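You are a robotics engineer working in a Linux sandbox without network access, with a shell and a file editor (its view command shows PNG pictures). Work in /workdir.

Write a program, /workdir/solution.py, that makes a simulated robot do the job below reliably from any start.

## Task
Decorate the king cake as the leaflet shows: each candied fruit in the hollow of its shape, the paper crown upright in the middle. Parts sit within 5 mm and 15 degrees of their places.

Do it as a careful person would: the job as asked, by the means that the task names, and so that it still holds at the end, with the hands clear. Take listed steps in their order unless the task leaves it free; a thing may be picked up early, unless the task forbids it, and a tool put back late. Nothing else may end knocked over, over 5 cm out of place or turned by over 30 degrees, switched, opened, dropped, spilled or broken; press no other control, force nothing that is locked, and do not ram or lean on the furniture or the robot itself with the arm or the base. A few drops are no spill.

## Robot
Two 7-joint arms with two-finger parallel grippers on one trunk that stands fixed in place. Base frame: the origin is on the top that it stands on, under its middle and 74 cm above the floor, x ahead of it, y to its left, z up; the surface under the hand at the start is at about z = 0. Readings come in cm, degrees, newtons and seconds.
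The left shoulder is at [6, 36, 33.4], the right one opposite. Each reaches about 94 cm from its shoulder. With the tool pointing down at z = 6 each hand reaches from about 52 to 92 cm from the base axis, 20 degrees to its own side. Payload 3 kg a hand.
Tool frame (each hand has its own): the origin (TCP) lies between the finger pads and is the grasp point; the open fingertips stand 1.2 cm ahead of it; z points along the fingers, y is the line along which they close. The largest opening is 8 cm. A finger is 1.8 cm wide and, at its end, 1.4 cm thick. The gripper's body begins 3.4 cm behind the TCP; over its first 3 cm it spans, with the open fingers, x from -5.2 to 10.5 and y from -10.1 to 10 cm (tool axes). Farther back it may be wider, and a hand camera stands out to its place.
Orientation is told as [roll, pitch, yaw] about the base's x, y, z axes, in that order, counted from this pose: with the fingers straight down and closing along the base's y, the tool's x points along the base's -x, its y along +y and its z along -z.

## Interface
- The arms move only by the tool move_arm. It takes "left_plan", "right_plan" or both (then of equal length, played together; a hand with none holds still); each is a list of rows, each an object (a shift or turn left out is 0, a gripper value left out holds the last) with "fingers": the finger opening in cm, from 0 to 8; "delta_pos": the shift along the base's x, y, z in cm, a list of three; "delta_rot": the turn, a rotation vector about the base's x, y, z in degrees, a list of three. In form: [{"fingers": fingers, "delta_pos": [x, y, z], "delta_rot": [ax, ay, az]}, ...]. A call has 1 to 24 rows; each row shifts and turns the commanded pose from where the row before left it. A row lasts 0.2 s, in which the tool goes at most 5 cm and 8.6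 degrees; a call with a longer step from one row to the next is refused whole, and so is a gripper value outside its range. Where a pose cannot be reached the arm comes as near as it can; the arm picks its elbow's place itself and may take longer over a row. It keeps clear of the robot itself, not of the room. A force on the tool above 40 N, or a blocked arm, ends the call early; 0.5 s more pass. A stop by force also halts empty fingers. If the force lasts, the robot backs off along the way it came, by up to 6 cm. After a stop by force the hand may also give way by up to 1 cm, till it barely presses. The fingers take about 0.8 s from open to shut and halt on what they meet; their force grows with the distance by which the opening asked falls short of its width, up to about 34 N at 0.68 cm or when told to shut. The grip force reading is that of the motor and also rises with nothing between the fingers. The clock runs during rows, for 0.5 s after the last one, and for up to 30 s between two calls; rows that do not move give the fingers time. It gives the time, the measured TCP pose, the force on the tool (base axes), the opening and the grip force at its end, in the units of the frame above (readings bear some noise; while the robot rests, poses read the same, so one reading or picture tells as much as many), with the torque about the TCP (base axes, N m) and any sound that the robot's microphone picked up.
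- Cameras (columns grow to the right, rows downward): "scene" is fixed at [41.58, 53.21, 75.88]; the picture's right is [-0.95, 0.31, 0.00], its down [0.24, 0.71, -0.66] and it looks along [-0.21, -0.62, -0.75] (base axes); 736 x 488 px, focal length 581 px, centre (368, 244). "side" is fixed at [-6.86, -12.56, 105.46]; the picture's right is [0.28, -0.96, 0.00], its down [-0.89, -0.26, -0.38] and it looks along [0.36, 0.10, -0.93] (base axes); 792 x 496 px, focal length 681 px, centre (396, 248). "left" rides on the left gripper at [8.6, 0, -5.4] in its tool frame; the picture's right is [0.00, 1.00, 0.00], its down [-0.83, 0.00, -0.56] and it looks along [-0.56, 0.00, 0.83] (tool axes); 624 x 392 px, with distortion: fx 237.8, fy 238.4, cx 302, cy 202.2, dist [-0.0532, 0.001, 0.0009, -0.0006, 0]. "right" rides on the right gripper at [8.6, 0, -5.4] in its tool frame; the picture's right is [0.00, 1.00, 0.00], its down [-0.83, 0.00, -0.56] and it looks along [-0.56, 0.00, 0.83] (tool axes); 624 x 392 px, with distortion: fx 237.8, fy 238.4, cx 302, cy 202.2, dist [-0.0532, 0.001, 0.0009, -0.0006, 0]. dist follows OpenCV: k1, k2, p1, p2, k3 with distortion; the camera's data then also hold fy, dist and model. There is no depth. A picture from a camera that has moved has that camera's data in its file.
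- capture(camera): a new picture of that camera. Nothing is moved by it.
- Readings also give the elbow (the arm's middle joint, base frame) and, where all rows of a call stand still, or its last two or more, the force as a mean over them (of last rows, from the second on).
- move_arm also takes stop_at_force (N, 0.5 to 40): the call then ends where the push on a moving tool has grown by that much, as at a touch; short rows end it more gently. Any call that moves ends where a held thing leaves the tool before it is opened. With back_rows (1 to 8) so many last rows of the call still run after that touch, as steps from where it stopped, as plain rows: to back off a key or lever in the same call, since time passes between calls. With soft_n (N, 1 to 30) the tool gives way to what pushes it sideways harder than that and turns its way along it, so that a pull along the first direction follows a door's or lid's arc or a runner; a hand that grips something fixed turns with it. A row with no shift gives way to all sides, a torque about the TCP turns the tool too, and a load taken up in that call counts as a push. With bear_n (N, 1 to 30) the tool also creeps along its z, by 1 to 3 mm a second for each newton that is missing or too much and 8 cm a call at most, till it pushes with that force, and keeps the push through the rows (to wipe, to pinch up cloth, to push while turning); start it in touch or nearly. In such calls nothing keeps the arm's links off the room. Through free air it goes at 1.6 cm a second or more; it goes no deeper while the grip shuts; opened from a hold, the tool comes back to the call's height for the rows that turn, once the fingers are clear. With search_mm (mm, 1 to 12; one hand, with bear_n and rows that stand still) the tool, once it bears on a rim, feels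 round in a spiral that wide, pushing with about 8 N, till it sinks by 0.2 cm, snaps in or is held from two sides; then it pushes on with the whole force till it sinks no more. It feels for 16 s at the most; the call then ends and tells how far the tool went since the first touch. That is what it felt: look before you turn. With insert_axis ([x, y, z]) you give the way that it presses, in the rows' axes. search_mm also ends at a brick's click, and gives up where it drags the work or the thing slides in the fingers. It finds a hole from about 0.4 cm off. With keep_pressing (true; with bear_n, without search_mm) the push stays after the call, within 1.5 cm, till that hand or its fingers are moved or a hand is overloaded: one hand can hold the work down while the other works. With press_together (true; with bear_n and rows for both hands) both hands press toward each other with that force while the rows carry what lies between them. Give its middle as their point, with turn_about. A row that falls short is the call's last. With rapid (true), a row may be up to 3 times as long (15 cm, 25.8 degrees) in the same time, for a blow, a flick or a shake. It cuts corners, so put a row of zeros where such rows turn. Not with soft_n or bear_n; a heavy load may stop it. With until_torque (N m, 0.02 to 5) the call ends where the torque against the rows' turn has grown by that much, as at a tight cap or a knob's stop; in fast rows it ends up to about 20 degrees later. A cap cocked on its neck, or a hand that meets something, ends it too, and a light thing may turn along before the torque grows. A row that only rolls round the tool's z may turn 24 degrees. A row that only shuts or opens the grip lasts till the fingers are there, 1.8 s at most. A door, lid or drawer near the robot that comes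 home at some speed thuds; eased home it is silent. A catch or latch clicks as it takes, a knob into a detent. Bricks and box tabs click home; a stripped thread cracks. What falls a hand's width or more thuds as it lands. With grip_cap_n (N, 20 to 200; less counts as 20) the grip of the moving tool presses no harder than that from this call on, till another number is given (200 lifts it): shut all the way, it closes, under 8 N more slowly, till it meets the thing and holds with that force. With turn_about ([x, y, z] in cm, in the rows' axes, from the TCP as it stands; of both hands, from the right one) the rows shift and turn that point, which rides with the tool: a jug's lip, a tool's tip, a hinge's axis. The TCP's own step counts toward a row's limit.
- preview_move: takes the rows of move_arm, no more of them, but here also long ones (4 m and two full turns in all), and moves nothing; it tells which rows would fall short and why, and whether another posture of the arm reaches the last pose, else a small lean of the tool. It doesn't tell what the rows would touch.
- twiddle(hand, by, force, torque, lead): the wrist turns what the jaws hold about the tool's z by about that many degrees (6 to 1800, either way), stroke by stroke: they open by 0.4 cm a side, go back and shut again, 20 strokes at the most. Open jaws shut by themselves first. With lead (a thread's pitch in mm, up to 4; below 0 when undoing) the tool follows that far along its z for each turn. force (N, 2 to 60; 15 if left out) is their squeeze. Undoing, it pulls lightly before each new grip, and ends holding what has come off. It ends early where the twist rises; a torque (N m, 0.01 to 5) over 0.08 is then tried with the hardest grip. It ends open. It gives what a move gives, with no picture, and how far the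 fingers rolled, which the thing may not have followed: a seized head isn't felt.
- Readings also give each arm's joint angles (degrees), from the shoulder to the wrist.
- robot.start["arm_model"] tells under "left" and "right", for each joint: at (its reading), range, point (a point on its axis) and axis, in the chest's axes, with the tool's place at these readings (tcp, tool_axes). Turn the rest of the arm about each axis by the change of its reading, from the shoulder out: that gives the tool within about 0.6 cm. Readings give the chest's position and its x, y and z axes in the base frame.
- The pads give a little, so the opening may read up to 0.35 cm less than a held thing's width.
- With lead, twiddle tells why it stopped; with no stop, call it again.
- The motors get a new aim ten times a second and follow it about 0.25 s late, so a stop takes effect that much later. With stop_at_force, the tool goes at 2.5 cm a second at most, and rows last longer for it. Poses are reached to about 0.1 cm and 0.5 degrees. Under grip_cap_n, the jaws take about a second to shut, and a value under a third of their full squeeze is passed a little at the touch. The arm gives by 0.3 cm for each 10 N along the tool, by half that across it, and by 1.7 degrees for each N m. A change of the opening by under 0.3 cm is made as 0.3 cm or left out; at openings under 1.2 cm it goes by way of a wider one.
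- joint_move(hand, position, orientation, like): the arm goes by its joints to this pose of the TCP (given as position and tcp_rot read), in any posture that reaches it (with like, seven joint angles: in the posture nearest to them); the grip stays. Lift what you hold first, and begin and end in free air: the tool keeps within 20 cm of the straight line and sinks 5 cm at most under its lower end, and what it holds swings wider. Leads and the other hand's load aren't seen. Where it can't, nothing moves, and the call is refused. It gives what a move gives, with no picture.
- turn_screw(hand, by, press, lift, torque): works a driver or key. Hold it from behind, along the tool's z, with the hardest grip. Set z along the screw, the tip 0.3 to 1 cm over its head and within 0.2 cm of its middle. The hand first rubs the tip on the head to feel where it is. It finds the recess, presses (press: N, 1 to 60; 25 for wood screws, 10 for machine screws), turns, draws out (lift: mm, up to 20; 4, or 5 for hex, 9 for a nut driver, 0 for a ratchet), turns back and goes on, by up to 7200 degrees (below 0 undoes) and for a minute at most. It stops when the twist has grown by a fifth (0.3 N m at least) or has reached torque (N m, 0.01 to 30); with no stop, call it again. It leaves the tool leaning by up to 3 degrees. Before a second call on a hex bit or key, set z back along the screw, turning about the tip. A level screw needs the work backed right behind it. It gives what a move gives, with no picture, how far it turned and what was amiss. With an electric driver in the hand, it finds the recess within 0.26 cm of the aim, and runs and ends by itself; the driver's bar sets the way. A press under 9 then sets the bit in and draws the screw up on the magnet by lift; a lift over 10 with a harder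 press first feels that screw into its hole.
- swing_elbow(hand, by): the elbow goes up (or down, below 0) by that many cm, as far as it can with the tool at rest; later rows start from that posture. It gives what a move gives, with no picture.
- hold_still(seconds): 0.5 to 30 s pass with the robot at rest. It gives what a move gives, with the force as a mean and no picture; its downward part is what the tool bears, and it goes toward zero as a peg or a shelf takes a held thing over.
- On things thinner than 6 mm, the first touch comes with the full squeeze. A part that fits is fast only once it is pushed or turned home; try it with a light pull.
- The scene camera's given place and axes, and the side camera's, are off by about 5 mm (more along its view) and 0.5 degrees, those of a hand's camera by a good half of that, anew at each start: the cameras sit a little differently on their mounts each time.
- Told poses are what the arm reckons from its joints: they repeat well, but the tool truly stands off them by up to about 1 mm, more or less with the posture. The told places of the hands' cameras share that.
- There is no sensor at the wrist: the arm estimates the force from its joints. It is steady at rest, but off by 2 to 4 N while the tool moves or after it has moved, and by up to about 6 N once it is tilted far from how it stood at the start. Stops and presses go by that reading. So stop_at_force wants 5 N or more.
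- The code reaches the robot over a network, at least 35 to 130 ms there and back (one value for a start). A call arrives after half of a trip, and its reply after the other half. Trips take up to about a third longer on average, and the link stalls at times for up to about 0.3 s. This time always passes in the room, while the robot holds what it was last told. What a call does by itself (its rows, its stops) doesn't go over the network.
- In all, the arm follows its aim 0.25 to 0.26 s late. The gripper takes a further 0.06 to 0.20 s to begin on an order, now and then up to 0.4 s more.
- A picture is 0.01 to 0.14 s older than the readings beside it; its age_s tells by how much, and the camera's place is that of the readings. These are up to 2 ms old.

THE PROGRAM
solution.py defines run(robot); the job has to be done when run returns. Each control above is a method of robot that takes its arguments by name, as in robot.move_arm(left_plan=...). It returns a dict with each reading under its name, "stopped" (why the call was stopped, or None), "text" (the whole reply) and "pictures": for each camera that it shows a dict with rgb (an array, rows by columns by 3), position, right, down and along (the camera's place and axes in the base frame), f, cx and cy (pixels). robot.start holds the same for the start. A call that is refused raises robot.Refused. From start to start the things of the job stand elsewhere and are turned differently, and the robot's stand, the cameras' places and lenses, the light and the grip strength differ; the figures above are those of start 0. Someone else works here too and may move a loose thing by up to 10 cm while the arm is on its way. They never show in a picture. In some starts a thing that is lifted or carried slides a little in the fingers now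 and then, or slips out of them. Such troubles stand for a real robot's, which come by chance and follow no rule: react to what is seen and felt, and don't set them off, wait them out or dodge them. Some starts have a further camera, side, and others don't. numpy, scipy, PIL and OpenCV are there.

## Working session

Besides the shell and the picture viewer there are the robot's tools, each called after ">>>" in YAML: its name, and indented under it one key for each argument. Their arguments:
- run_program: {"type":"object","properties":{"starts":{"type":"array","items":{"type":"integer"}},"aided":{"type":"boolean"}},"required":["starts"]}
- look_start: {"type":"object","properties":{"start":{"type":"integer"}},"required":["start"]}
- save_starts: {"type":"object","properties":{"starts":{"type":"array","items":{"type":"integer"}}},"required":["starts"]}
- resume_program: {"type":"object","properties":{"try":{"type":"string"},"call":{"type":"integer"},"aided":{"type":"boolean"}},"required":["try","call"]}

Start 0 reads:
time_s: 0.0
left_position: [48.37, -3.66, 27.19]
left_tcp_rot: [0.0, 0.0, 0.1]
left_ft_force: [0.0, 0.0, 0.0]
left_moment: [0.0, 0.0, 0.0]
left_opening: 8.02
left_grip_force: 0.1
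left_joint angles: [38.0, 9.1, 5.2, 116.2, -1.0, 54.7, 43.8]
left_elbow: [15.8, 27.3, 63.31]
right_position: [38.48, -56.05, 28.59]
right_tcp_rot: [0.0, 0.0, 0.1]
right_ft_force: [0.0, 0.0, 0.0]
right_moment: [0.0, 0.0, 0.0]
right_opening: 8.02
right_grip_force: 0.1
right_joint angles: [-33.1, -26.1, 1.3, 152.4, 0.7, 53.6, -32.3]
right_elbow: [0.71, -32.3, 65.4]
chest position: [0.01, -0.0, 33.4]
chest axes: [[1.0, 0.0004, 0.0], [-0.0004, 1.0, 0.0], [0.0, 0.0, 1.0]]
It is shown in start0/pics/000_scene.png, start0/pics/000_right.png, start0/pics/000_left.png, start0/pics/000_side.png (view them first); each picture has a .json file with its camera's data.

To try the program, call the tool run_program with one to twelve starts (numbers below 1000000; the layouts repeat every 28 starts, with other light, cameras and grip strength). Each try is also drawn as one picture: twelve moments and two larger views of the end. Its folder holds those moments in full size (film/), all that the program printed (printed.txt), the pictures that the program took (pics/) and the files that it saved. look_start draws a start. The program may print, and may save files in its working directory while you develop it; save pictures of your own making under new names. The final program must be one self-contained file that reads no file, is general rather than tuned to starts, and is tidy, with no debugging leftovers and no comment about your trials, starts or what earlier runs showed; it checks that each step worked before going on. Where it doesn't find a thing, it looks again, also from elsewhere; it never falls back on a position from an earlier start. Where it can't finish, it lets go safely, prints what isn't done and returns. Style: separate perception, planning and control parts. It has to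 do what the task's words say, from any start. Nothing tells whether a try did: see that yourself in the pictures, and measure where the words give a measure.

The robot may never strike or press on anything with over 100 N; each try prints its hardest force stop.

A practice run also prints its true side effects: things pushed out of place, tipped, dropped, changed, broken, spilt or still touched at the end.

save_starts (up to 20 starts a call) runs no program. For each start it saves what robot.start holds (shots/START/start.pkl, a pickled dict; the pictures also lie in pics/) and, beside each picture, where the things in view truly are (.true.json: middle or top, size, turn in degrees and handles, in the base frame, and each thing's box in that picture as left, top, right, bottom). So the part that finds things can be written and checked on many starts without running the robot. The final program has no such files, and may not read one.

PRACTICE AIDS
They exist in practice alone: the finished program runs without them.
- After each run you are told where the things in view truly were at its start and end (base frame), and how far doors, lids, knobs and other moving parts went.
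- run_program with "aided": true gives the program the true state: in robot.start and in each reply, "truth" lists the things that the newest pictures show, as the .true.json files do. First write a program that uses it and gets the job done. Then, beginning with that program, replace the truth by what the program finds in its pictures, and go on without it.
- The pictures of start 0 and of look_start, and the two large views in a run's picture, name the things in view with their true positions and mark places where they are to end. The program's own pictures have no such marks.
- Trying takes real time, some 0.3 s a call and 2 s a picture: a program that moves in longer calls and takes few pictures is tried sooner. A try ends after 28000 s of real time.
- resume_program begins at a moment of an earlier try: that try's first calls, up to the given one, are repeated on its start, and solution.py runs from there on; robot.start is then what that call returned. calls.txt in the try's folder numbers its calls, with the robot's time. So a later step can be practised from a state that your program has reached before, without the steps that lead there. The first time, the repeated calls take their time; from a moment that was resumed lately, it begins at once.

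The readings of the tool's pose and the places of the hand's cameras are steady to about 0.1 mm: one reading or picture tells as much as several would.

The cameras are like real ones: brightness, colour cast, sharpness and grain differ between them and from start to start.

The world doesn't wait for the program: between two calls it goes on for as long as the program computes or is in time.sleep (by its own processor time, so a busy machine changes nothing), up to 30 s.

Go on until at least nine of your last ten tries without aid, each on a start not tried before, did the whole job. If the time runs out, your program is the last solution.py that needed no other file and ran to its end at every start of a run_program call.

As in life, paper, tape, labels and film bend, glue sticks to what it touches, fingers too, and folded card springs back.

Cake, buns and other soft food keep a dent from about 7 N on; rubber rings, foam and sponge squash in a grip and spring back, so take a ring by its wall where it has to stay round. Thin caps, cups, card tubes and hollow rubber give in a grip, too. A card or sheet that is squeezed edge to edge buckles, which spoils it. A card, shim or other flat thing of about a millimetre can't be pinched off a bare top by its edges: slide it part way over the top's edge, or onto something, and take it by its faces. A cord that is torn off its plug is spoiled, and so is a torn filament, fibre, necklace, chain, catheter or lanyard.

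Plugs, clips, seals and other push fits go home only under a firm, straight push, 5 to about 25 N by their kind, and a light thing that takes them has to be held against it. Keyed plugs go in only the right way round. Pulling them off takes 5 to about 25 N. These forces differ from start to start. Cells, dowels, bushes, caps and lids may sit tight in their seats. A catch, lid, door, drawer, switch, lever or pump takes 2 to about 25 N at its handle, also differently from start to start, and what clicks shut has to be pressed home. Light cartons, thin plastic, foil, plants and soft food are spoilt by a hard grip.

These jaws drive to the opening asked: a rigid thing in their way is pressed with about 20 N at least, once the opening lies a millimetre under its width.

```bash
cd /workdir; ls -laR . | head -60; cat start0/pics/*.json | head -200; nproc; python3 -c "import cv2, scipy, numpy; print(cv2.__version__, scipy.__version__, numpy.__version__)"
```

```text
.:
total 16
drwxr-xr-x  4 agent agent 4096 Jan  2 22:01 .
drwxr-xr-x 22 root  root  4096 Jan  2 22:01 ..
drwxr-xr-x  2 agent agent 4096 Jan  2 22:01 pics
drwxr-xr-x  3 agent agent 4096 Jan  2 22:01 start0

./pics:
total 8
drwxr-xr-x 2 agent agent 4096 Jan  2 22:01 .
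drwxr-xr-x 4 agent agent 4096 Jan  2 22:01 ..

./start0:
total 12
drwxr-xr-x 3 agent agent 4096 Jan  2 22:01 .
drwxr-xr-x 4 agent agent 4096 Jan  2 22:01 ..
drwxr-xr-x 2 agent agent 4096 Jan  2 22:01 pics

./start0/pics:
total 1888
drwxr-xr-x 2 agent agent   4096 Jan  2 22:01 .
drwxr-xr-x 3 agent agent   4096 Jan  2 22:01 ..
-rw-r--r-- 1 agent agent    266 Jan  1  1970 000_left.json
-rw-r--r-- 1 agent agent 342988 Jan  1  1970 000_left.png
-rw-r--r-- 1 agent agent    269 Jan  1  1970 000_right.json
-rw-r--r-- 1 agent agent 400121 Jan  1  1970 000_right.png
-rw-r--r-- 1 agent agent    194 Jan  1  1970 000_scene.json
-rw-r--r-- 1 agent agent 561928 Jan  1  1970 000_scene.png
-rw-r--r-- 1 agent agent    196 Jan  1  1970 000_side.json
-rw-r--r-- 1 agent agent 596318 Jan  1  1970 000_side.png
{"position": [39.8, -3.58, 32.6], "right": [-0.0003, 1.0, 0.0004], "down": [0.8269, -0.0, 0.5624], "along": [0.5624, 0.0006, -0.8269], "f": 237.8, "cx": 302.0, "cy": 202.2, "fy": 238.4, "dist": [-0.0532, 0.001, 0.0009, -0.0006, 0], "model": "radial", "age_s": 0.042}{"position": [29.88, -56.09, 33.94], "right": [-0.0003, 1.0, 0.0003], "down": [0.827, 0.0002, 0.5622], "along": [0.5622, 0.0004, -0.827], "f": 237.8, "cx": 302.0, "cy": 202.2, "fy": 238.4, "dist": [-0.0532, 0.001, 0.0009, -0.0006, 0], "model": "radial", "age_s": 0.021}{"position": [41.58, 53.21, 75.88], "right": [-0.9492, 0.3148, 0.0], "down": [0.237, 0.7146, -0.6582], "along": [-0.2072, -0.6247, -0.7529], "f": 580.6, "cx": 368.0, "cy": 244.0, "age_s": 0.024}{"position": [-6.86, -12.56, 105.46], "right": [0.2767, -0.9609, 0.0], "down": [-0.8893, -0.2561, -0.379], "along": [0.3642, 0.1049, -0.9254], "f": 681.4, "cx": 396.0, "cy": 248.0, "age_s": 0.048}2
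4.12.0 1.16.1 2.3.5
```

View /workdir/start0/pics/000_scene.png

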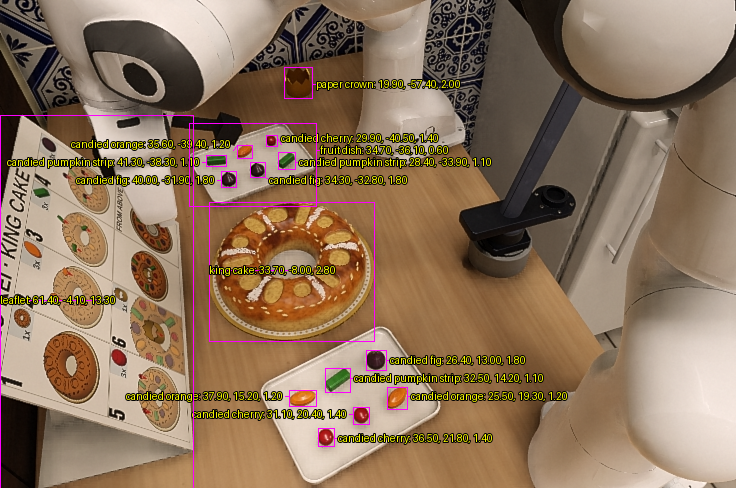

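View /workdir/start0/pics/000_right.png

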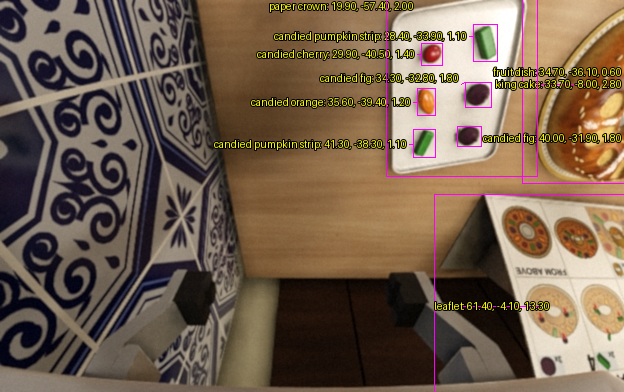

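View /workdir/start0/pics/000_left.png

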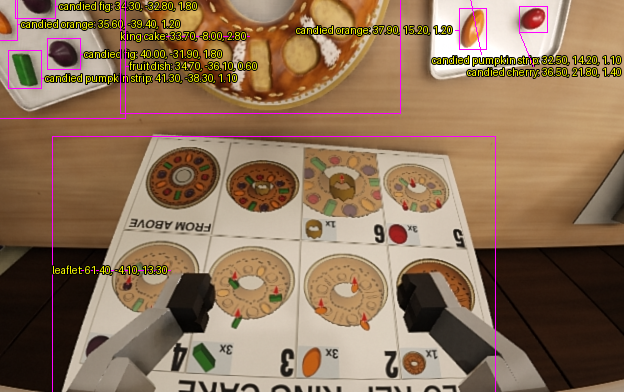

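View /workdir/start0/pics/000_side.png

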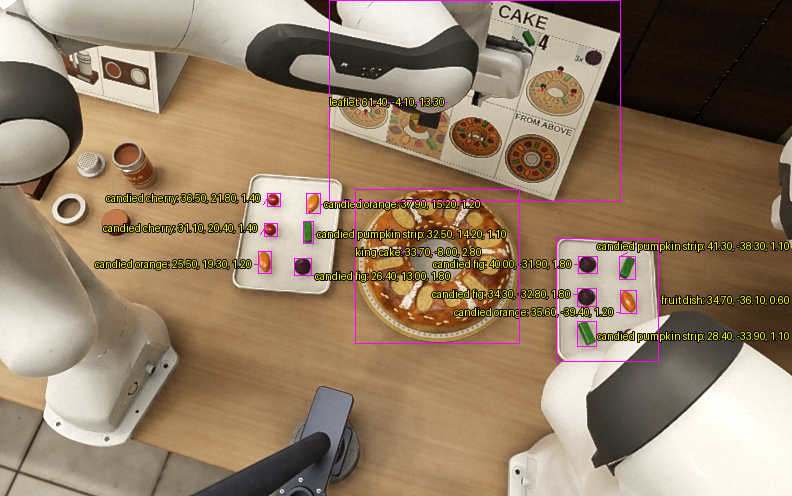

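>>> save_starts:
  starts: [0,1,2,3,4,5,6,7,8,9,10,11,12,13]

```text
shots/0: start.pkl, pics/000_scene.true.json, pics/000_right.true.json, pics/000_left.true.json, pics/000_side.true.json
shots/1: start.pkl, pics/000_scene.true.json, pics/000_right.true.json, pics/000_left.true.json, pics/000_side.true.json
shots/2: start.pkl, pics/000_scene.true.json, pics/000_right.true.json, pics/000_left.true.json, pics/000_side.true.json
shots/3: start.pkl, pics/000_scene.true.json, pics/000_right.true.json, pics/000_left.true.json, pics/000_side.true.json
shots/4: start.pkl, pics/000_scene.true.json, pics/000_right.true.json, pics/000_left.true.json, pics/000_side.true.json
shots/5: start.pkl, pics/000_scene.true.json, pics/000_right.true.json, pics/000_left.true.json, pics/000_side.true.json
shots/6: start.pkl, pics/000_scene.true.json, pics/000_right.true.json, pics/000_left.true.json, pics/000_side.true.json
shots/7: start.pkl, pics/000_scene.true.json, pics/000_right.true.json, pics/000_left.true.json, pics/000_side.true.json
shots/8: start.pkl, pics/000_scene.true.json, pics/000_right.true.json, pics/000_left.true.json, pics/000_side.true.json
shots/9: start.pkl, pics/000_scene.true.json, pics/000_right.true.json, pics/000_left.true.json, pics/000_side.true.json
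shots/10: start.pkl, pics/000_scene.true.json, pics/000_right.true.json, pics/000_left.true.json, pics/000_side.true.json
shots/11: start.pkl, pics/000_scene.true.json, pics/000_right.true.json, pics/000_left.true.json, pics/000_side.true.json
shots/12: start.pkl, pics/000_scene.true.json, pics/000_right.true.json, pics/000_left.true.json, pics/000_side.true.json
shots/13: start.pkl, pics/000_scene.true.json, pics/000_right.true.json, pics/000_left.true.json, pics/000_side.true.json
```

>>> save_starts:
  starts: [14,15,16,17,18,19,20,21,22,23,24,25,26,27]

```text
shots/14: start.pkl, pics/000_scene.true.json, pics/000_right.true.json, pics/000_left.true.json, pics/000_side.true.json
shots/15: start.pkl, pics/000_scene.true.json, pics/000_right.true.json, pics/000_left.true.json, pics/000_side.true.json
shots/16: start.pkl, pics/000_scene.true.json, pics/000_right.true.json, pics/000_left.true.json, pics/000_side.true.json
shots/17: start.pkl, pics/000_scene.true.json, pics/000_right.true.json, pics/000_left.true.json, pics/000_side.true.json
shots/18: start.pkl, pics/000_scene.true.json, pics/000_right.true.json, pics/000_left.true.json, pics/000_side.true.json
shots/19: start.pkl, pics/000_scene.true.json, pics/000_right.true.json, pics/000_left.true.json, pics/000_side.true.json
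shots/20: start.pkl, pics/000_scene.true.json, pics/000_right.true.json, pics/000_left.true.json, pics/000_side.true.json
shots/21: start.pkl, pics/000_scene.true.json, pics/000_right.true.json, pics/000_left.true.json, pics/000_side.true.json
shots/22: start.pkl, pics/000_scene.true.json, pics/000_right.true.json, pics/000_left.true.json, pics/000_side.true.json
shots/23: start.pkl, pics/000_scene.true.json, pics/000_right.true.json, pics/000_left.true.json, pics/000_side.true.json
shots/24: start.pkl, pics/000_scene.true.json, pics/000_right.true.json, pics/000_left.true.json, pics/000_side.true.json
shots/25: start.pkl, pics/000_scene.true.json, pics/000_right.true.json, pics/000_left.true.json, pics/000_side.true.json
shots/26: start.pkl, pics/000_scene.true.json, pics/000_right.true.json, pics/000_left.true.json, pics/000_side.true.json
shots/27: start.pkl, pics/000_scene.true.json, pics/000_right.true.json, pics/000_left.true.json, pics/000_side.true.json
```

```bash
cd /workdir; ls shots/0/pics; cat shots/0/pics/000_scene.true.json; echo; python3 -c "
import pickle
d=pickle.load(open('shots/0/start.pkl','rb'))
for k,v in d.items():
    if k!='pictures': print(k, v)
for k,v in d['pictures'].items(): print(k, {a:(b if a!='rgb' else b.shape) for a,b in v.items()})
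"
```

```text
000_left.json
000_left.png
000_left.true.json
000_right.json
000_right.png
000_right.true.json
000_scene.json
000_scene.png
000_scene.true.json
000_side.json
000_side.png
000_side.true.json
{"time_s": 0.0, "things": [{"name": "candied orange", "centre": [25.5, 19.3, 1.2], "size": [3.7, 2.0, 1.5], "yaw": 29.0, "tilt": 0, "foot_top_z": [0.4, 1.9], "box": [387, 387, 407, 409]}, {"name": "candied cherry", "centre": [29.9, -40.5, 1.4], "size": [2.2, 2.2, 1.9], "yaw": -3.0, "tilt": 0, "foot_top_z": [0.4, 2.3], "box": [266, 135, 277, 146]}, {"name": "candied pumpkin strip", "centre": [32.5, 14.2, 1.1], "size": [3.7, 1.4, 1.4], "yaw": 21.0, "tilt": 0, "foot_top_z": [0.4, 1.9], "box": [325, 368, 350, 392]}, {"name": "candied fig", "centre": [40.0, -31.9, 1.8], "size": [2.8, 2.8, 2.8], "yaw": -13.0, "tilt": 0, "foot_top_z": [0.4, 3.2], "box": [221, 171, 236, 187]}, {"name": "candied orange", "centre": [35.6, -39.4, 1.2], "size": [3.7, 2.0, 1.5], "yaw": 33.0, "tilt": 0, "foot_top_z": [0.4, 1.9], "box": [237, 145, 252, 158]}, {"name": "candied cherry", "centre": [36.5, 21.8, 1.4], "size": [2.2, 2.2, 1.9], "yaw": 31.0, "tilt": 0, "foot_top_z": [0.4, 2.3], "box": [318, 428, 334, 446]}, {"name": "candied pumpkin strip", "centre": [28.4, -33.9, 1.1], "size": [3.7, 1.4, 1.4], "yaw": 35.0, "tilt": 0, "foot_top_z": [0.4, 1.9], "box": [278, 152, 295, 169]}, {"name": "candied fig", "centre": [26.4, 13.0, 1.8], "size": [2.8, 2.8, 2.8], "yaw": -3.0, "tilt": 0, "foot_top_z": [0.4, 3.2], "box": [366, 350, 386, 370]}, {"name": "candied orange", "centre": [37.9, 15.2, 1.2], "size": [3.7, 2.0, 1.5], "yaw": -4.0, "tilt": 0, "foot_top_z": [0.4, 1.9], "box": [289, 390, 316, 406]}, {"name": "candied cherry", "centre": [31.1, 20.4, 1.4], "size": [2.2, 2.2, 1.9], "yaw": 11.0, "tilt": 0, "foot_top_z":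 [0.4, 2.3], "box": [353, 407, 369, 424]}, {"name": "candied pumpkin strip", "centre": [41.3, -38.3, 1.1], "size": [3.7, 1.4, 1.4], "yaw": -11.0, "tilt": 0, "foot_top_z": [0.4, 1.9], "box": [206, 155, 226, 166]}, {"name": "candied fig", "centre": [34.3, -32.8, 1.8], "size": [2.8, 2.8, 2.8], "yaw": 28.0, "tilt": 0, "foot_top_z": [0.4, 3.2], "box": [250, 162, 265, 177]}, {"name": "paper crown", "centre": [19.9, -57.4, 2.0], "size": [5.6, 5.6, 4.0], "yaw": 5.0, "tilt": 0, "foot_top_z": [0.0, 4.0], "box": [284, 67, 312, 98]}, {"name": "leaflet", "centre": [61.4, -4.1, 13.3], "size": [42.0, 19.3, 26.5], "yaw": -94.0, "tilt": 0, "foot_top_z": [0.0, 26.5], "box": [0, 115, 193, 488]}, {"name": "king cake", "centre": [33.7, -8.0, 2.8], "size": [27.2, 27.2, 5.6], "yaw": -90.0, "tilt": 0, "foot_top_z": [0.0, 5.6], "box": [209, 202, 374, 341]}, {"name": "fruit dish", "centre": [34.7, -36.1, 0.6], "size": [16.0, 21.0, 1.2], "yaw": -78.0, "tilt": 0, "foot_top_z": [0.0, 1.2], "box": [189, 123, 316, 206]}]}
stopped None
text time_s: 0.0
left_position: [48.37, -3.66, 27.19]
left_tcp_rot: [0.0, 0.0, 0.1]
left_ft_force: [0.0, 0.0, 0.0]
left_moment: [0.0, 0.0, 0.0]
left_opening: 8.02
left_grip_force: 0.1
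left_joint angles: [38.0, 9.1, 5.2, 116.2, -1.0, 54.7, 43.8]
left_elbow: [15.8, 27.3, 63.31]
right_position: [38.48, -56.05, 28.59]
right_tcp_rot: [0.0, 0.0, 0.1]
right_ft_force: [0.0, 0.0, 0.0]
right_moment: [0.0, 0.0, 0.0]
right_opening: 8.02
right_grip_force: 0.1
right_joint angles: [-33.1, -26.1, 1.3, 152.4, 0.7, 53.6, -32.3]
right_elbow: [0.71, -32.3, 65.4]
chest position: [0.01, -0.0, 33.4]
chest axes: [[1.0, 0.0004, 0.0], [-0.0004, 1.0, 0.0], [0.0, 0.0, 1.0]]
time_s 0.0
left_position [48.37, -3.66, 27.19]
left_tcp_rot [0.0, 0.0, 0.1]
left_ft_force [0.0, 0.0, 0.0]
left_moment [0.0, 0.0, 0.0]
left_opening 8.02
left_grip_force 0.1
left_joint angles [38.0, 9.1, 5.2, 116.2, -1.0, 54.7, 43.8]
left_elbow [15.8, 27.3, 63.31]
right_position [38.48, -56.05, 28.59]
right_tcp_rot [0.0, 0.0, 0.1]
right_ft_force [0.0, 0.0, 0.0]
right_moment [0.0, 0.0, 0.0]
right_opening 8.02
right_grip_force 0.1
right_joint angles [-33.1, -26.1, 1.3, 152.4, 0.7, 53.6, -32.3]
right_elbow [0.71, -32.3, 65.4]
chest position [0.01, -0.0, 33.4]
chest axes [[1.0, 0.0004, 0.0], [-0.0004, 1.0, 0.0], [0.0, 0.0, 1.0]]
arm_model {'left': {'at': [38.05, 9.1, 5.24, 116.19, -1.01, 54.74, 43.85], 'range': [[-164.0, 164.0], [-99.0, 99.0], [-164.0, 164.0], [6.0, 174.0], [-164.0, 164.0], [-33.0, 179.0], [-209.0, 119.0]], 'point': [[6.0, 36.0, 0.0], [6.0, 36.0, 0.0], [9.93, 32.92, 31.21], [15.86, 27.33, 29.91], [42.03, 2.43, 14.49], [42.03, 2.43, 14.49], [48.38, -3.66, 3.79]], 'axis': [[0.0, 0.0, -1.0], [0.6163, 0.7875, 0.0], [-0.1245, 0.0974, -0.9874], [0.6847, 0.7287, -0.0144], [-0.5894, 0.5653, 0.577], [0.6922, 0.7217, 0.0], [-0.0002, 0.0002, 1.0]], 'slides': [False, False, False, False, False, False, False], 'tcp': [48.38, -3.66, -6.21], 'tool_axes': [[-1.0, -0.0007, -0.0002], [-0.0007, 1.0, -0.0002], [0.0002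, -0.0002, -1.0]]}, 'right': {'at': [-33.06, -26.07, 1.34, 152.43, 0.73, 53.63, -32.32], 'range': [[-164.0, 164.0], [-99.0, 99.0], [-164.0, 164.0], [6.0, 174.0], [-164.0, 164.0], [-33.0, 179.0], [-209.0, 119.0]], 'point': [[6.0, -36.0, 0.0], [6.0, -36.0, 0.0], [-5.64, -28.42, 28.39], [0.68, -32.3, 32.01], [31.01, -51.35, 15.89], [31.01, -51.35, 15.89], [38.45, -56.05, 5.19]], 'axis': [[0.0, 0.0, 1.0], [0.5455, 0.8381, 0.0], [-0.3683, 0.2397, 0.8983], [0.5278, 0.8493, -0.0103], [0.6807, -0.4302, -0.5929], [0.5342, 0.8454, -0.0001], [0.0001, -0.0001, -1.0]], 'slides': [False, False, False, False, False, False, False], 'tcp': [38.45, -56.05, -4.81], 'tool_axes': [[-1.0, -0.0006, -0.0001], [-0.0006, 1.0, -0.0001], [0.0001, -0.0001, -1.0]]}}
scene {'position': array([41.58, 53.21, 75.88]), 'right': array([-0.9492,  0.3148,  0.    ]), 'down': array([ 0.237 ,  0.7146, -0.6582]), 'along': array([-0.2072, -0.6247, -0.7529]), 'f': 580.6, 'cx': 368.0, 'cy': 244.0, 'age_s': 0.024, 'rgb': (488, 736, 3)}
right {'position': array([ 29.88, -56.09,  33.94]), 'right': array([-3.e-04,  1.e+00,  3.e-04]), 'down': array([8.270e-01, 2.000e-04, 5.622e-01]), 'along': array([ 5.622e-01,  4.000e-04, -8.270e-01]), 'f': 237.8, 'cx': 302.0, 'cy': 202.2, 'fy': 238.4, 'dist': array([-0.0532,  0.001 ,  0.0009, -0.0006,  0.    ]), 'model': 'radial', 'age_s': 0.021, 'rgb': (392, 624, 3)}
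left {'position': array([39.8 , -3.58, 32.6 ]), 'right': array([-3.e-04,  1.e+00,  4.e-04]), 'down': array([ 0.8269, -0.    ,  0.5624]), 'along': array([ 5.624e-01,  6.000e-04, -8.269e-01]), 'f': 237.8, 'cx': 302.0, 'cy': 202.2, 'fy': 238.4, 'dist': array([-0.0532,  0.001 ,  0.0009, -0.0006,  0.    ]), 'model': 'radial', 'age_s': 0.042, 'rgb': (392, 624, 3)}
side {'position': array([ -6.86, -12.56, 105.46]), 'right': array([ 0.2767, -0.9609,  0.    ]), 'down': array([-0.8893, -0.2561, -0.379 ]), 'along': array([ 0.3642,  0.1049, -0.9254]), 'f': 681.4, 'cx': 396.0, 'cy': 248.0, 'age_s': 0.048, 'rgb': (496, 792, 3)}
```

```bash
cd /workdir; mkdir -p dev; cat > dev/summ.py <<'E'
import pickle, json, glob, numpy as np
for s in range(28):
    d=pickle.load(open(f'shots/{s}/start.pkl','rb'))
    th={}
    for f in glob.glob(f'shots/{s}/pics/*.true.json'):
        for t in json.load(open(f))['things']:
            th[(t['name'],tuple(t['centre']))]=t
    print('---',s,list(d['pictures']), 'L',d['left_position'],d['left_tcp_rot'],'R',d['right_position'],d['right_tcp_rot'], 'chest',d['chest position'], 'nfruit',sum('candied' in k[0] for k in th))
    print('    scene',d['pictures']['scene']['position'], d['pictures']['scene']['rgb'].shape,d['pictures']['scene']['f'], d['pictures']['left']['rgb'].shape, d['pictures']['left']['f'])
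    for k,t in sorted(th.items()):
        if 'candied' not in k[0]: print('   ',t['name'],t['centre'],t['size'],t['yaw'], {a:b for a,b in t.items() if a not in('name','centre','size','yaw','tilt','foot_top_z','box')})
E
python3 dev/summ.py
```

```text
--- 0 ['scene', 'right', 'left', 'side'] L [48.37, -3.66, 27.19] [0.0, 0.0, 0.1] R [38.48, -56.05, 28.59] [0.0, 0.0, 0.1] chest [0.01, -0.0, 33.4] nfruit 12
    scene [41.58 53.21 75.88] (488, 736, 3) 580.6 (392, 624, 3) 237.8
    fruit dish [34.7, -36.1, 0.6] [16.0, 21.0, 1.2] -78.0 {}
    king cake [33.7, -8.0, 2.8] [27.2, 27.2, 5.6] -90.0 {}
    leaflet [61.4, -4.1, 13.3] [42.0, 19.3, 26.5] -94.0 {}
    paper crown [19.9, -57.4, 2.0] [5.6, 5.6, 4.0] 5.0 {}
--- 1 ['scene', 'right', 'left', 'side'] L [55.78, -4.54, 34.21] [0.0, 0.0, 0.0] R [40.7, -41.8, 36.34] [0.0, 0.0, 0.1] chest [-0.01, -0.01, 33.39] nfruit 12
    scene [45.83 95.08 81.85] (488, 736, 3) 670.4 (392, 624, 3) 237.8
    fruit dish [28.0, -33.6, 0.6] [16.0, 21.0, 1.2] -93.0 {}
    king cake [33.7, -8.0, 2.8] [27.2, 27.2, 5.6] -90.0 {}
    leaflet [59.0, -12.0, 13.3] [42.0, 19.3, 26.5] -89.0 {}
    paper crown [39.9, -49.4, 2.0] [5.6, 5.6, 4.0] 37.0 {}
--- 2 ['scene', 'right', 'left', 'side'] L [58.33, 30.12, 29.46] [0.0, 0.1, -0.1] R [63.28, -21.03, 26.12] [0.0, 0.0, -0.1] chest [0.01, 0.0, 33.39] nfruit 12
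    scene [ 31.89 108.2   83.7 ] (488, 736, 3) 670.4 (392, 624, 3) 237.8
    fruit dish [36.7, 34.6, 0.6] [16.0, 21.0, 1.2] -105.0 {}
    king cake [33.7, 7.0, 2.8] [27.2, 27.2, 5.6] -90.0 {}
    leaflet [61.7, 8.6, 13.3] [42.0, 19.3, 26.5] -93.0 {}
    paper crown [26.8, -40.7, 2.0] [5.6, 5.6, 4.0] -1.0 {}
--- 3 ['scene', 'right', 'left', 'side'] L [53.82, 27.9, 31.03] [0.0, 0.0, 0.0] R [51.5, -23.46, 33.67] [0.0, 0.1, -0.3] chest [0.01, 0.03, 33.41] nfruit 12
    scene [30.53 78.73 60.68] (488, 736, 3) 552.8 (392, 624, 3) 237.8
    fruit dish [26.2, 29.0, 0.6] [16.0, 21.0, 1.2] -70.0 {}
    fruit dish [33.5, -22.9, 0.6] [16.0, 21.0, 1.2] -86.0 {}
    leaflet [61.4, -7.6, 13.3] [42.0, 19.3, 26.5] -88.0 {}
    paper crown [9.2, -14.8, 2.0] [5.6, 5.6, 4.0] -113.0 {}
--- 4 ['scene', 'right', 'left', 'side'] L [53.14, 26.13, 35.86] [0.0, 0.0, 0.0] R [53.03, -30.25, 26.61] [0.0, 0.0, 0.0] chest [0.01, 0.01, 33.41] nfruit 12
    scene [ 5.69 71.28 63.23] (488, 736, 3) 575.7 (392, 624, 3) 237.8
    fruit dish [33.3, 29.3, 0.6] [16.0, 21.0, 1.2] -108.0 {}
    fruit dish [36.0, -22.2, 0.6] [16.0, 21.0, 1.2] -95.0 {}
    leaflet [62.2, 3.0, 13.3] [42.0, 19.3, 26.5] -89.0 {}
    paper crown [35.8, -38.7, 2.0] [5.6, 5.6, 4.0] -174.0 {}
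--- 5 ['scene', 'right', 'left', 'side'] L [48.43, 18.08, 34.2] [0.0, 0.0, 0.1] R [51.37, -24.98, 27.31] [0.0, 0.0, 0.0] chest [-0.02, -0.02, 33.39] nfruit 12
    scene [ 4.6  63.88 75.46] (488, 736, 3) 584.2 (392, 624, 3) 237.8
    fruit dish [24.8, -25.3, 0.6] [16.0, 21.0, 1.2] -90.0 {}
    king cake [33.7, 2.0, 2.8] [27.2, 27.2, 5.6] -90.0 {}
    leaflet [61.5, -2.2, 13.3] [42.0, 19.3, 26.5] -95.0 {}
    paper crown [43.4, -27.0, 2.0] [5.6, 5.6, 4.0] 2.0 {}
--- 6 ['scene', 'right', 'left', 'side'] L [54.81, 36.9, 36.29] [0.0, 0.1, 0.0] R [54.02, -12.49, 35.19] [0.0, 0.0, 0.0] chest [-0.01, -0.0, 33.39] nfruit 12
    scene [16.61 69.34 81.38] (488, 736, 3) 498.3 (392, 624, 3) 237.8
    fruit dish [31.3, 36.5, 0.6] [16.0, 21.0, 1.2] -91.0 {}
    fruit dish [36.9, -18.4, 0.6] [16.0, 21.0, 1.2] -79.0 {}
    leaflet [61.6, 5.5, 13.3] [42.0, 19.3, 26.5] -91.0 {}
    paper crown [30.2, -35.7, 2.0] [5.6, 5.6, 4.0] 32.0 {}
--- 7 ['scene', 'right', 'left', 'side'] L [54.2, 11.34, 32.97] [0.0, 0.0, 0.0] R [51.14, -28.13, 33.8] [0.0, 0.0, 0.0] chest [0.0, 0.01, 33.4] nfruit 12
    scene [ 40.84 100.14  89.35] (488, 736, 3) 670.4 (392, 624, 3) 237.8
    fruit dish [24.3, -23.7, 0.6] [16.0, 21.0, 1.2] -100.0 {}
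    king cake [33.7, 2.0, 2.8] [27.2, 27.2, 5.6] -90.0 {}
    leaflet [59.8, 6.5, 13.3] [42.0, 19.3, 26.5] -93.0 {}
    paper crown [35.3, -48.9, 2.0] [5.6, 5.6, 4.0] -150.0 {}
--- 8 ['scene', 'right', 'left', 'side'] L [60.56, 26.48, 34.84] [0.0, 0.0, 0.0] R [55.69, -33.85, 34.34] [0.0, 0.0, 0.0] chest [-0.0, -0.0, 33.38] nfruit 12
    scene [12.39 70.27 75.15] (488, 736, 3) 495.8 (392, 624, 3) 237.8
    fruit dish [33.2, 30.2, 0.6] [16.0, 21.0, 1.2] -98.0 {}
    fruit dish [33.7, -24.2, 0.6] [16.0, 21.0, 1.2] -88.0 {}
    leaflet [61.5, 4.6, 13.3] [42.0, 19.3, 26.5] -96.0 {}
    paper crown [36.6, -43.2, 2.0] [5.6, 5.6, 4.0] 173.0 {}
--- 9 ['scene', 'right', 'left', 'side'] L [48.44, -2.47, 25.67] [0.0, 0.0, 0.0] R [34.39, -46.21, 32.5] [0.0, 0.0, 0.0] chest [-0.0, -0.01, 33.4] nfruit 12
    scene [-24.87  23.19 115.91] (488, 736, 3) 670.4 (392, 624, 3) 237.8
    cinnamon shaker [34.7, 15.5, 4.1] [5.0, 5.0, 8.2] -90.0 {}
    fruit dish [33.5, -11.9, 0.6] [16.0, 21.0, 1.2] -98.0 {}
    king cake [33.7, -38.0, 2.8] [27.2, 27.2, 5.6] -90.0 {}
    paper crown [14.9, -84.7, 2.0] [5.6, 5.6, 4.0] 12.0 {}
--- 10 ['scene', 'right', 'left', 'side'] L [58.93, 17.09, 32.68] [0.0, 0.0, 0.1] R [45.2, -26.75, 33.62] [0.0, 0.0, 0.1] chest [-0.01, -0.0, 33.39] nfruit 12
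    scene [49.02 59.04 75.87] (488, 736, 3) 518.4 (392, 624, 3) 237.8
    fruit dish [26.5, -25.0, 0.6] [16.0, 21.0, 1.2] -98.0 {}
    fruit dish [37.8, 27.7, 0.6] [16.0, 21.0, 1.2] -101.0 {}
    leaflet [61.8, 1.2, 13.3] [42.0, 19.3, 26.5] -92.0 {}
    paper crown [26.0, -43.9, 2.0] [5.6, 5.6, 4.0] -10.0 {}
--- 11 ['scene', 'right', 'left', 'side'] L [62.22, -2.71, 32.82] [0.0, 0.0, 0.0] R [6.91, -77.99, 29.56] [-0.1, 0.0, 0.0] chest [0.02, -0.0, 33.38] nfruit 12
    scene [-5.25 36.73 68.01] (488, 736, 3) 670.4 (392, 624, 3) 237.8
    fruit dish [23.1, -65.0, 0.6] [16.0, 21.0, 1.2] -114.0 {}
    fruit dish [36.8, -10.1, 0.6] [16.0, 21.0, 1.2] -62.0 {}
    leaflet [63.0, -38.3, 13.3] [42.0, 19.3, 26.5] -88.0 {}
    paper crown [54.8, -73.2, 2.0] [5.6, 5.6, 4.0] 37.0 {}
--- 12 ['scene', 'right', 'left', 'side'] L [64.25, 26.99, 35.01] [0.1, 0.0, -0.1] R [53.19, -23.39, 28.79] [0.1, 0.0, -0.1] chest [0.01, -0.0, 33.4] nfruit 12
    scene [41.51 67.15 77.43] (488, 736, 3) 555.5 (392, 624, 3) 237.8
    fruit dish [30.0, -23.3, 0.6] [16.0, 21.0, 1.2] -89.0 {}
    king cake [33.7, 2.0, 2.8] [27.2, 27.2, 5.6] -90.0 {}
    leaflet [62.7, 2.5, 13.3] [42.0, 19.3, 26.5] -92.0 {}
    paper crown [50.6, -36.7, 2.0] [5.6, 5.6, 4.0] 144.0 {}
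--- 13 ['scene', 'right', 'left', 'side'] L [48.51, -0.73, 35.73] [0.0, -0.1, 0.0] R [44.16, -49.28, 36.35] [0.2, 0.0, 0.0] chest [-0.0, 0.0, 33.41] nfruit 12
    scene [-18.37  32.45  74.89] (488, 736, 3) 579.4 (392, 624, 3) 237.8
    fruit dish [32.2, -46.3, 0.6] [16.0, 21.0, 1.2] -110.0 {}
    fruit dish [35.7, 11.6, 0.6] [16.0, 21.0, 1.2] -117.0 {}
    leaflet [60.5, -22.5, 13.3] [42.0, 19.3, 26.5] -89.0 {}
    paper crown [18.7, -67.1, 2.0] [5.6, 5.6, 4.0] 46.0 {}
--- 14 ['scene', 'right', 'left', 'side'] L [59.43, 20.7, 32.11] [0.0, 0.0, 0.0] R [46.7, -32.48, 28.54] [0.0, 0.0, 0.0] chest [0.0, 0.02, 33.39] nfruit 12
    scene [58.98 66.07 63.63] (488, 736, 3) 536.3 (392, 624, 3) 237.8
    fruit dish [27.4, -25.8, 0.6] [16.0, 21.0, 1.2] -68.0 {}
    fruit dish [37.0, 29.8, 0.6] [16.0, 21.0, 1.2] -111.0 {}
    leaflet [61.4, 0.4, 13.3] [42.0, 19.3, 26.5] -89.0 {}
    paper crown [27.3, -44.9, 2.0] [5.6, 5.6, 4.0] -158.0 {}
--- 15 ['scene', 'right', 'left', 'side'] L [62.88, 27.79, 30.23] [0.0, 0.0, 0.0] R [58.51, -33.88, 29.4] [0.0, 0.1, 0.2] chest [0.01, 0.01, 33.39] nfruit 12
    scene [-38.64  84.85 140.  ] (488, 736, 3) 670.4 (392, 624, 3) 237.8
    fruit dish [33.4, -22.7, 0.6] [16.0, 21.0, 1.2] -86.0 {}
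    fruit dish [34.9, 29.9, 0.6] [16.0, 21.0, 1.2] -70.0 {}
    leaflet [59.7, -0.3, 13.3] [42.0, 19.3, 26.5] -92.0 {}
    paper crown [39.1, -38.3, 2.0] [5.6, 5.6, 4.0] 76.0 {}
--- 16 ['scene', 'right', 'left', 'side'] L [53.85, 15.32, 30.58] [0.0, 0.0, 0.0] R [45.25, -26.41, 33.9] [-0.1, 0.0, 0.2] chest [0.02, -0.01, 33.4] nfruit 12
    scene [ 5.98 72.06 61.28] (488, 736, 3) 537.9 (392, 624, 3) 237.8
    fruit dish [27.6, -24.7, 0.6] [16.0, 21.0, 1.2] -88.0 {}
    king cake [33.7, 2.0, 2.8] [27.2, 27.2, 5.6] -90.0 {}
    leaflet [60.0, 3.6, 13.3] [42.0, 19.3, 26.5] -89.0 {}
    paper crown [35.7, -40.6, 2.0] [5.6, 5.6, 4.0] 105.0 {}
--- 17 ['scene', 'right', 'left', 'side'] L [59.97, 14.02, 30.02] [0.0, 0.0, 0.0] R [47.2, -28.93, 35.99] [0.0, 0.1, 0.1] chest [0.01, -0.0, 33.41] nfruit 12
    scene [ 36.01 100.23  84.2 ] (488, 736, 3) 670.4 (392, 624, 3) 237.8
    fruit dish [35.2, -27.3, 0.6] [16.0, 21.0, 1.2] -89.0 {}
    king cake [33.7, -3.0, 2.8] [27.2, 27.2, 5.6] -90.0 {}
    leaflet [62.0, 1.5, 13.3] [42.0, 19.3, 26.5] -88.0 {}
    paper crown [49.7, -41.7, 2.0] [5.6, 5.6, 4.0] -176.0 {}
--- 18 ['scene', 'right', 'left', 'side'] L [57.04, 20.53, 27.39] [0.0, 0.0, 0.1] R [55.63, -23.32, 29.46] [0.0, 0.0, 0.1] chest [0.02, 0.0, 33.4] nfruit 12
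    scene [42.98 56.09 88.56] (488, 736, 3) 670.4 (392, 624, 3) 237.8
    fruit dish [31.9, -18.9, 0.6] [16.0, 21.0, 1.2] -101.0 {}
    king cake [28.7, 7.0, 2.8] [27.2, 27.2, 5.6] -90.0 {}
    leaflet [57.8, -0.4, 13.3] [42.0, 19.3, 26.5] -89.0 {}
    paper crown [24.2, -39.5, 2.0] [5.6, 5.6, 4.0] -84.0 {}
--- 19 ['scene', 'right', 'left', 'side'] L [52.3, 38.73, 32.36] [0.0, 0.0, 0.0] R [62.99, -16.12, 31.66] [0.0, 0.0, 0.0] chest [0.01, 0.01, 33.4] nfruit 12
    scene [-10.57   1.68  88.36] (488, 736, 3) 312.5 (392, 624, 3) 237.8
    cinnamon shaker [29.7, 60.5, 4.1] [5.0, 5.0, 8.2] -90.0 {}
    fruit dish [34.3, 35.5, 0.6] [16.0, 21.0, 1.2] -93.0 {}
    leaflet [57.4, 6.3, 13.3] [42.0, 19.3, 26.5] -92.0 {}
    paper crown [8.1, -21.5, 2.0] [5.6, 5.6, 4.0] -23.0 {}
--- 20 ['scene', 'right', 'left', 'side'] L [57.7, -4.07, 33.85] [0.0, 0.0, 0.0] R [34.0, -43.43, 30.67] [0.0, 0.0, 0.1] chest [0.01, 0.0, 33.41] nfruit 12
    scene [-19.86  29.11  57.02] (488, 736, 3) 670.4 (392, 624, 3) 237.8
    fruit dish [30.7, -64.2, 0.6] [16.0, 21.0, 1.2] -107.0 {}
    king cake [33.7, -38.0, 2.8] [27.2, 27.2, 5.6] -90.0 {}
    leaflet [60.8, -44.3, 13.3] [42.0, 19.3, 26.5] -87.0 {}
    paper crown [14.2, -80.8, 2.0] [5.6, 5.6, 4.0] -92.0 {}
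--- 21 ['scene', 'right', 'left', 'side'] L [52.66, -8.31, 34.71] [-0.1, -0.1, 0.0] R [6.9, -77.94, 25.71] [0.0, 0.0, 0.0] chest [0.01, 0.01, 33.4] nfruit 12
    scene [  9.18 -78.03 105.71] (488, 736, 3) 421.5 (392, 624, 3) 237.8
    cinnamon shaker [34.7, 5.5, 4.1] [5.0, 5.0, 8.2] -90.0 {}
    fruit dish [28.9, -72.8, 0.6] [16.0, 21.0, 1.2] -82.0 {}
    fruit dish [33.9, -18.3, 0.6] [16.0, 21.0, 1.2] -106.0 {}
    paper crown [12.1, -80.4, 2.0] [5.6, 5.6, 4.0] -6.0 {}
--- 22 ['scene', 'right', 'left', 'side'] L [57.3, 13.89, 29.26] [0.0, 0.0, 0.1] R [51.71, -30.46, 25.88] [0.0, 0.0, -0.1] chest [-0.01, -0.02, 33.39] nfruit 12
    scene [27.92 71.84 62.65] (488, 736, 3) 559.7 (392, 624, 3) 237.8
    fruit dish [28.5, -23.0, 0.6] [16.0, 21.0, 1.2] -92.0 {}
    king cake [33.7, 2.0, 2.8] [27.2, 27.2, 5.6] -90.0 {}
    leaflet [61.0, 3.4, 13.3] [42.0, 19.3, 26.5] -87.0 {}
    paper crown [36.0, -39.8, 2.0] [5.6, 5.6, 4.0] 139.0 {}
--- 23 ['scene', 'right', 'left', 'side'] L [59.87, 21.63, 30.78] [0.0, 0.0, 0.0] R [54.33, -22.75, 35.74] [0.0, 0.1, 0.0] chest [0.0, -0.01, 33.4] nfruit 12
    scene [43.57 60.88 85.69] (488, 736, 3) 670.4 (392, 624, 3) 237.8
    fruit dish [32.4, -29.3, 0.6] [16.0, 21.0, 1.2] -78.0 {}
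    leaflet [57.4, 5.8, 13.3] [42.0, 19.3, 26.5] -93.0 {}
    paper crown [3.1, -12.6, 2.0] [5.6, 5.6, 4.0] -156.0 {}
--- 24 ['scene', 'right', 'left', 'side'] L [55.67, -5.75, 27.26] [0.0, 0.0, 0.0] R [31.48, -44.9, 32.83] [0.0, 0.0, 0.1] chest [0.01, -0.02, 33.4] nfruit 12
    scene [51.67 50.9  66.6 ] (488, 736, 3) 647.2 (392, 624, 3) 237.8
    fruit dish [39.0, -42.2, 0.6] [16.0, 21.0, 1.2] -92.0 {}
    king cake [33.7, -18.0, 2.8] [27.2, 27.2, 5.6] -90.0 {}
    leaflet [62.2, -20.4, 13.3] [42.0, 19.3, 26.5] -92.0 {}
    paper crown [23.1, -58.7, 2.0] [5.6, 5.6, 4.0] 21.0 {}
--- 25 ['scene', 'right', 'left', 'side'] L [55.79, 4.65, 35.42] [0.0, 0.0, 0.1] R [42.58, -46.81, 36.33] [0.0, 0.0, 0.1] chest [-0.0, 0.0, 33.4] nfruit 12
    scene [ 41.01  79.8  105.27] (488, 736, 3) 670.4 (392, 624, 3) 237.8
    fruit dish [36.8, -36.1, 0.6] [16.0, 21.0, 1.2] -90.0 {}
    king cake [33.7, -8.0, 2.8] [27.2, 27.2, 5.6] -90.0 {}
    leaflet [60.1, -8.3, 13.3] [42.0, 19.3, 26.5] -89.0 {}
    paper crown [38.5, -54.8, 2.0] [5.6, 5.6, 4.0] 33.0 {}
--- 26 ['scene', 'right', 'left', 'side'] L [58.9, 25.49, 34.78] [0.0, 0.1, 0.0] R [54.15, -31.97, 29.79] [0.0, 0.0, 0.0] chest [0.01, -0.01, 33.41] nfruit 12
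    scene [34.94 67.99 77.35] (488, 736, 3) 565.1 (392, 624, 3) 237.8
    fruit dish [31.9, 28.7, 0.6] [16.0, 21.0, 1.2] -78.0 {}
    fruit dish [33.6, -22.1, 0.6] [16.0, 21.0, 1.2] -86.0 {}
    leaflet [63.1, -2.9, 13.3] [42.0, 19.3, 26.5] -90.0 {}
    paper crown [49.7, -37.4, 2.0] [5.6, 5.6, 4.0] 135.0 {}
--- 27 ['scene', 'right', 'left', 'side'] L [59.76, 20.34, 29.53] [0.0, 0.0, 0.0] R [49.6, -21.54, 34.17] [0.0, 0.0, 0.0] chest [0.0, -0.01, 33.39] nfruit 12
    scene [ 9.62 72.06 66.77] (488, 736, 3) 573.0 (392, 624, 3) 237.8
    fruit dish [29.4, -27.7, 0.6] [16.0, 21.0, 1.2] -99.0 {}
    fruit dish [38.6, 27.7, 0.6] [16.0, 21.0, 1.2] -105.0 {}
    leaflet [63.2, -2.1, 13.3] [42.0, 19.3, 26.5] -90.0 {}
    paper crown [50.0, -30.7, 2.0] [5.6, 5.6, 4.0] 109.0 {}
```

```bash
cd /workdir; cat > dev/mont.py <<'E'
import pickle, sys, cv2, numpy as np
cam=sys.argv[1]; ss=[int(a) for a in sys.argv[3:]]
ims=[]
for s in ss:
    d=pickle.load(open(f'shots/{s}/start.pkl','rb'))
    im=d['pictures'][cam]['rgb'][:,:,::-1].copy() if cam in d['pictures'] else np.zeros((400,600,3),np.uint8)
    im=cv2.resize(im,(660,430)); cv2.putText(im,str(s),(5,25),0,0.9,(0,255,255),2); ims.append(im)
while len(ims)%3: ims.append(ims[0]*0)
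cv2.imwrite(sys.argv[2],np.vstack([np.hstack(ims[i:i+3]) for i in range(0,len(ims),3)]))
E
python3 dev/mont.py scene dev/m1.png 0 1 2 3 4 5 6 7 8; python3 dev/mont.py side dev/m2.png 0 1 2 3 4 5 6 7 8
```

```text
(no output)
```

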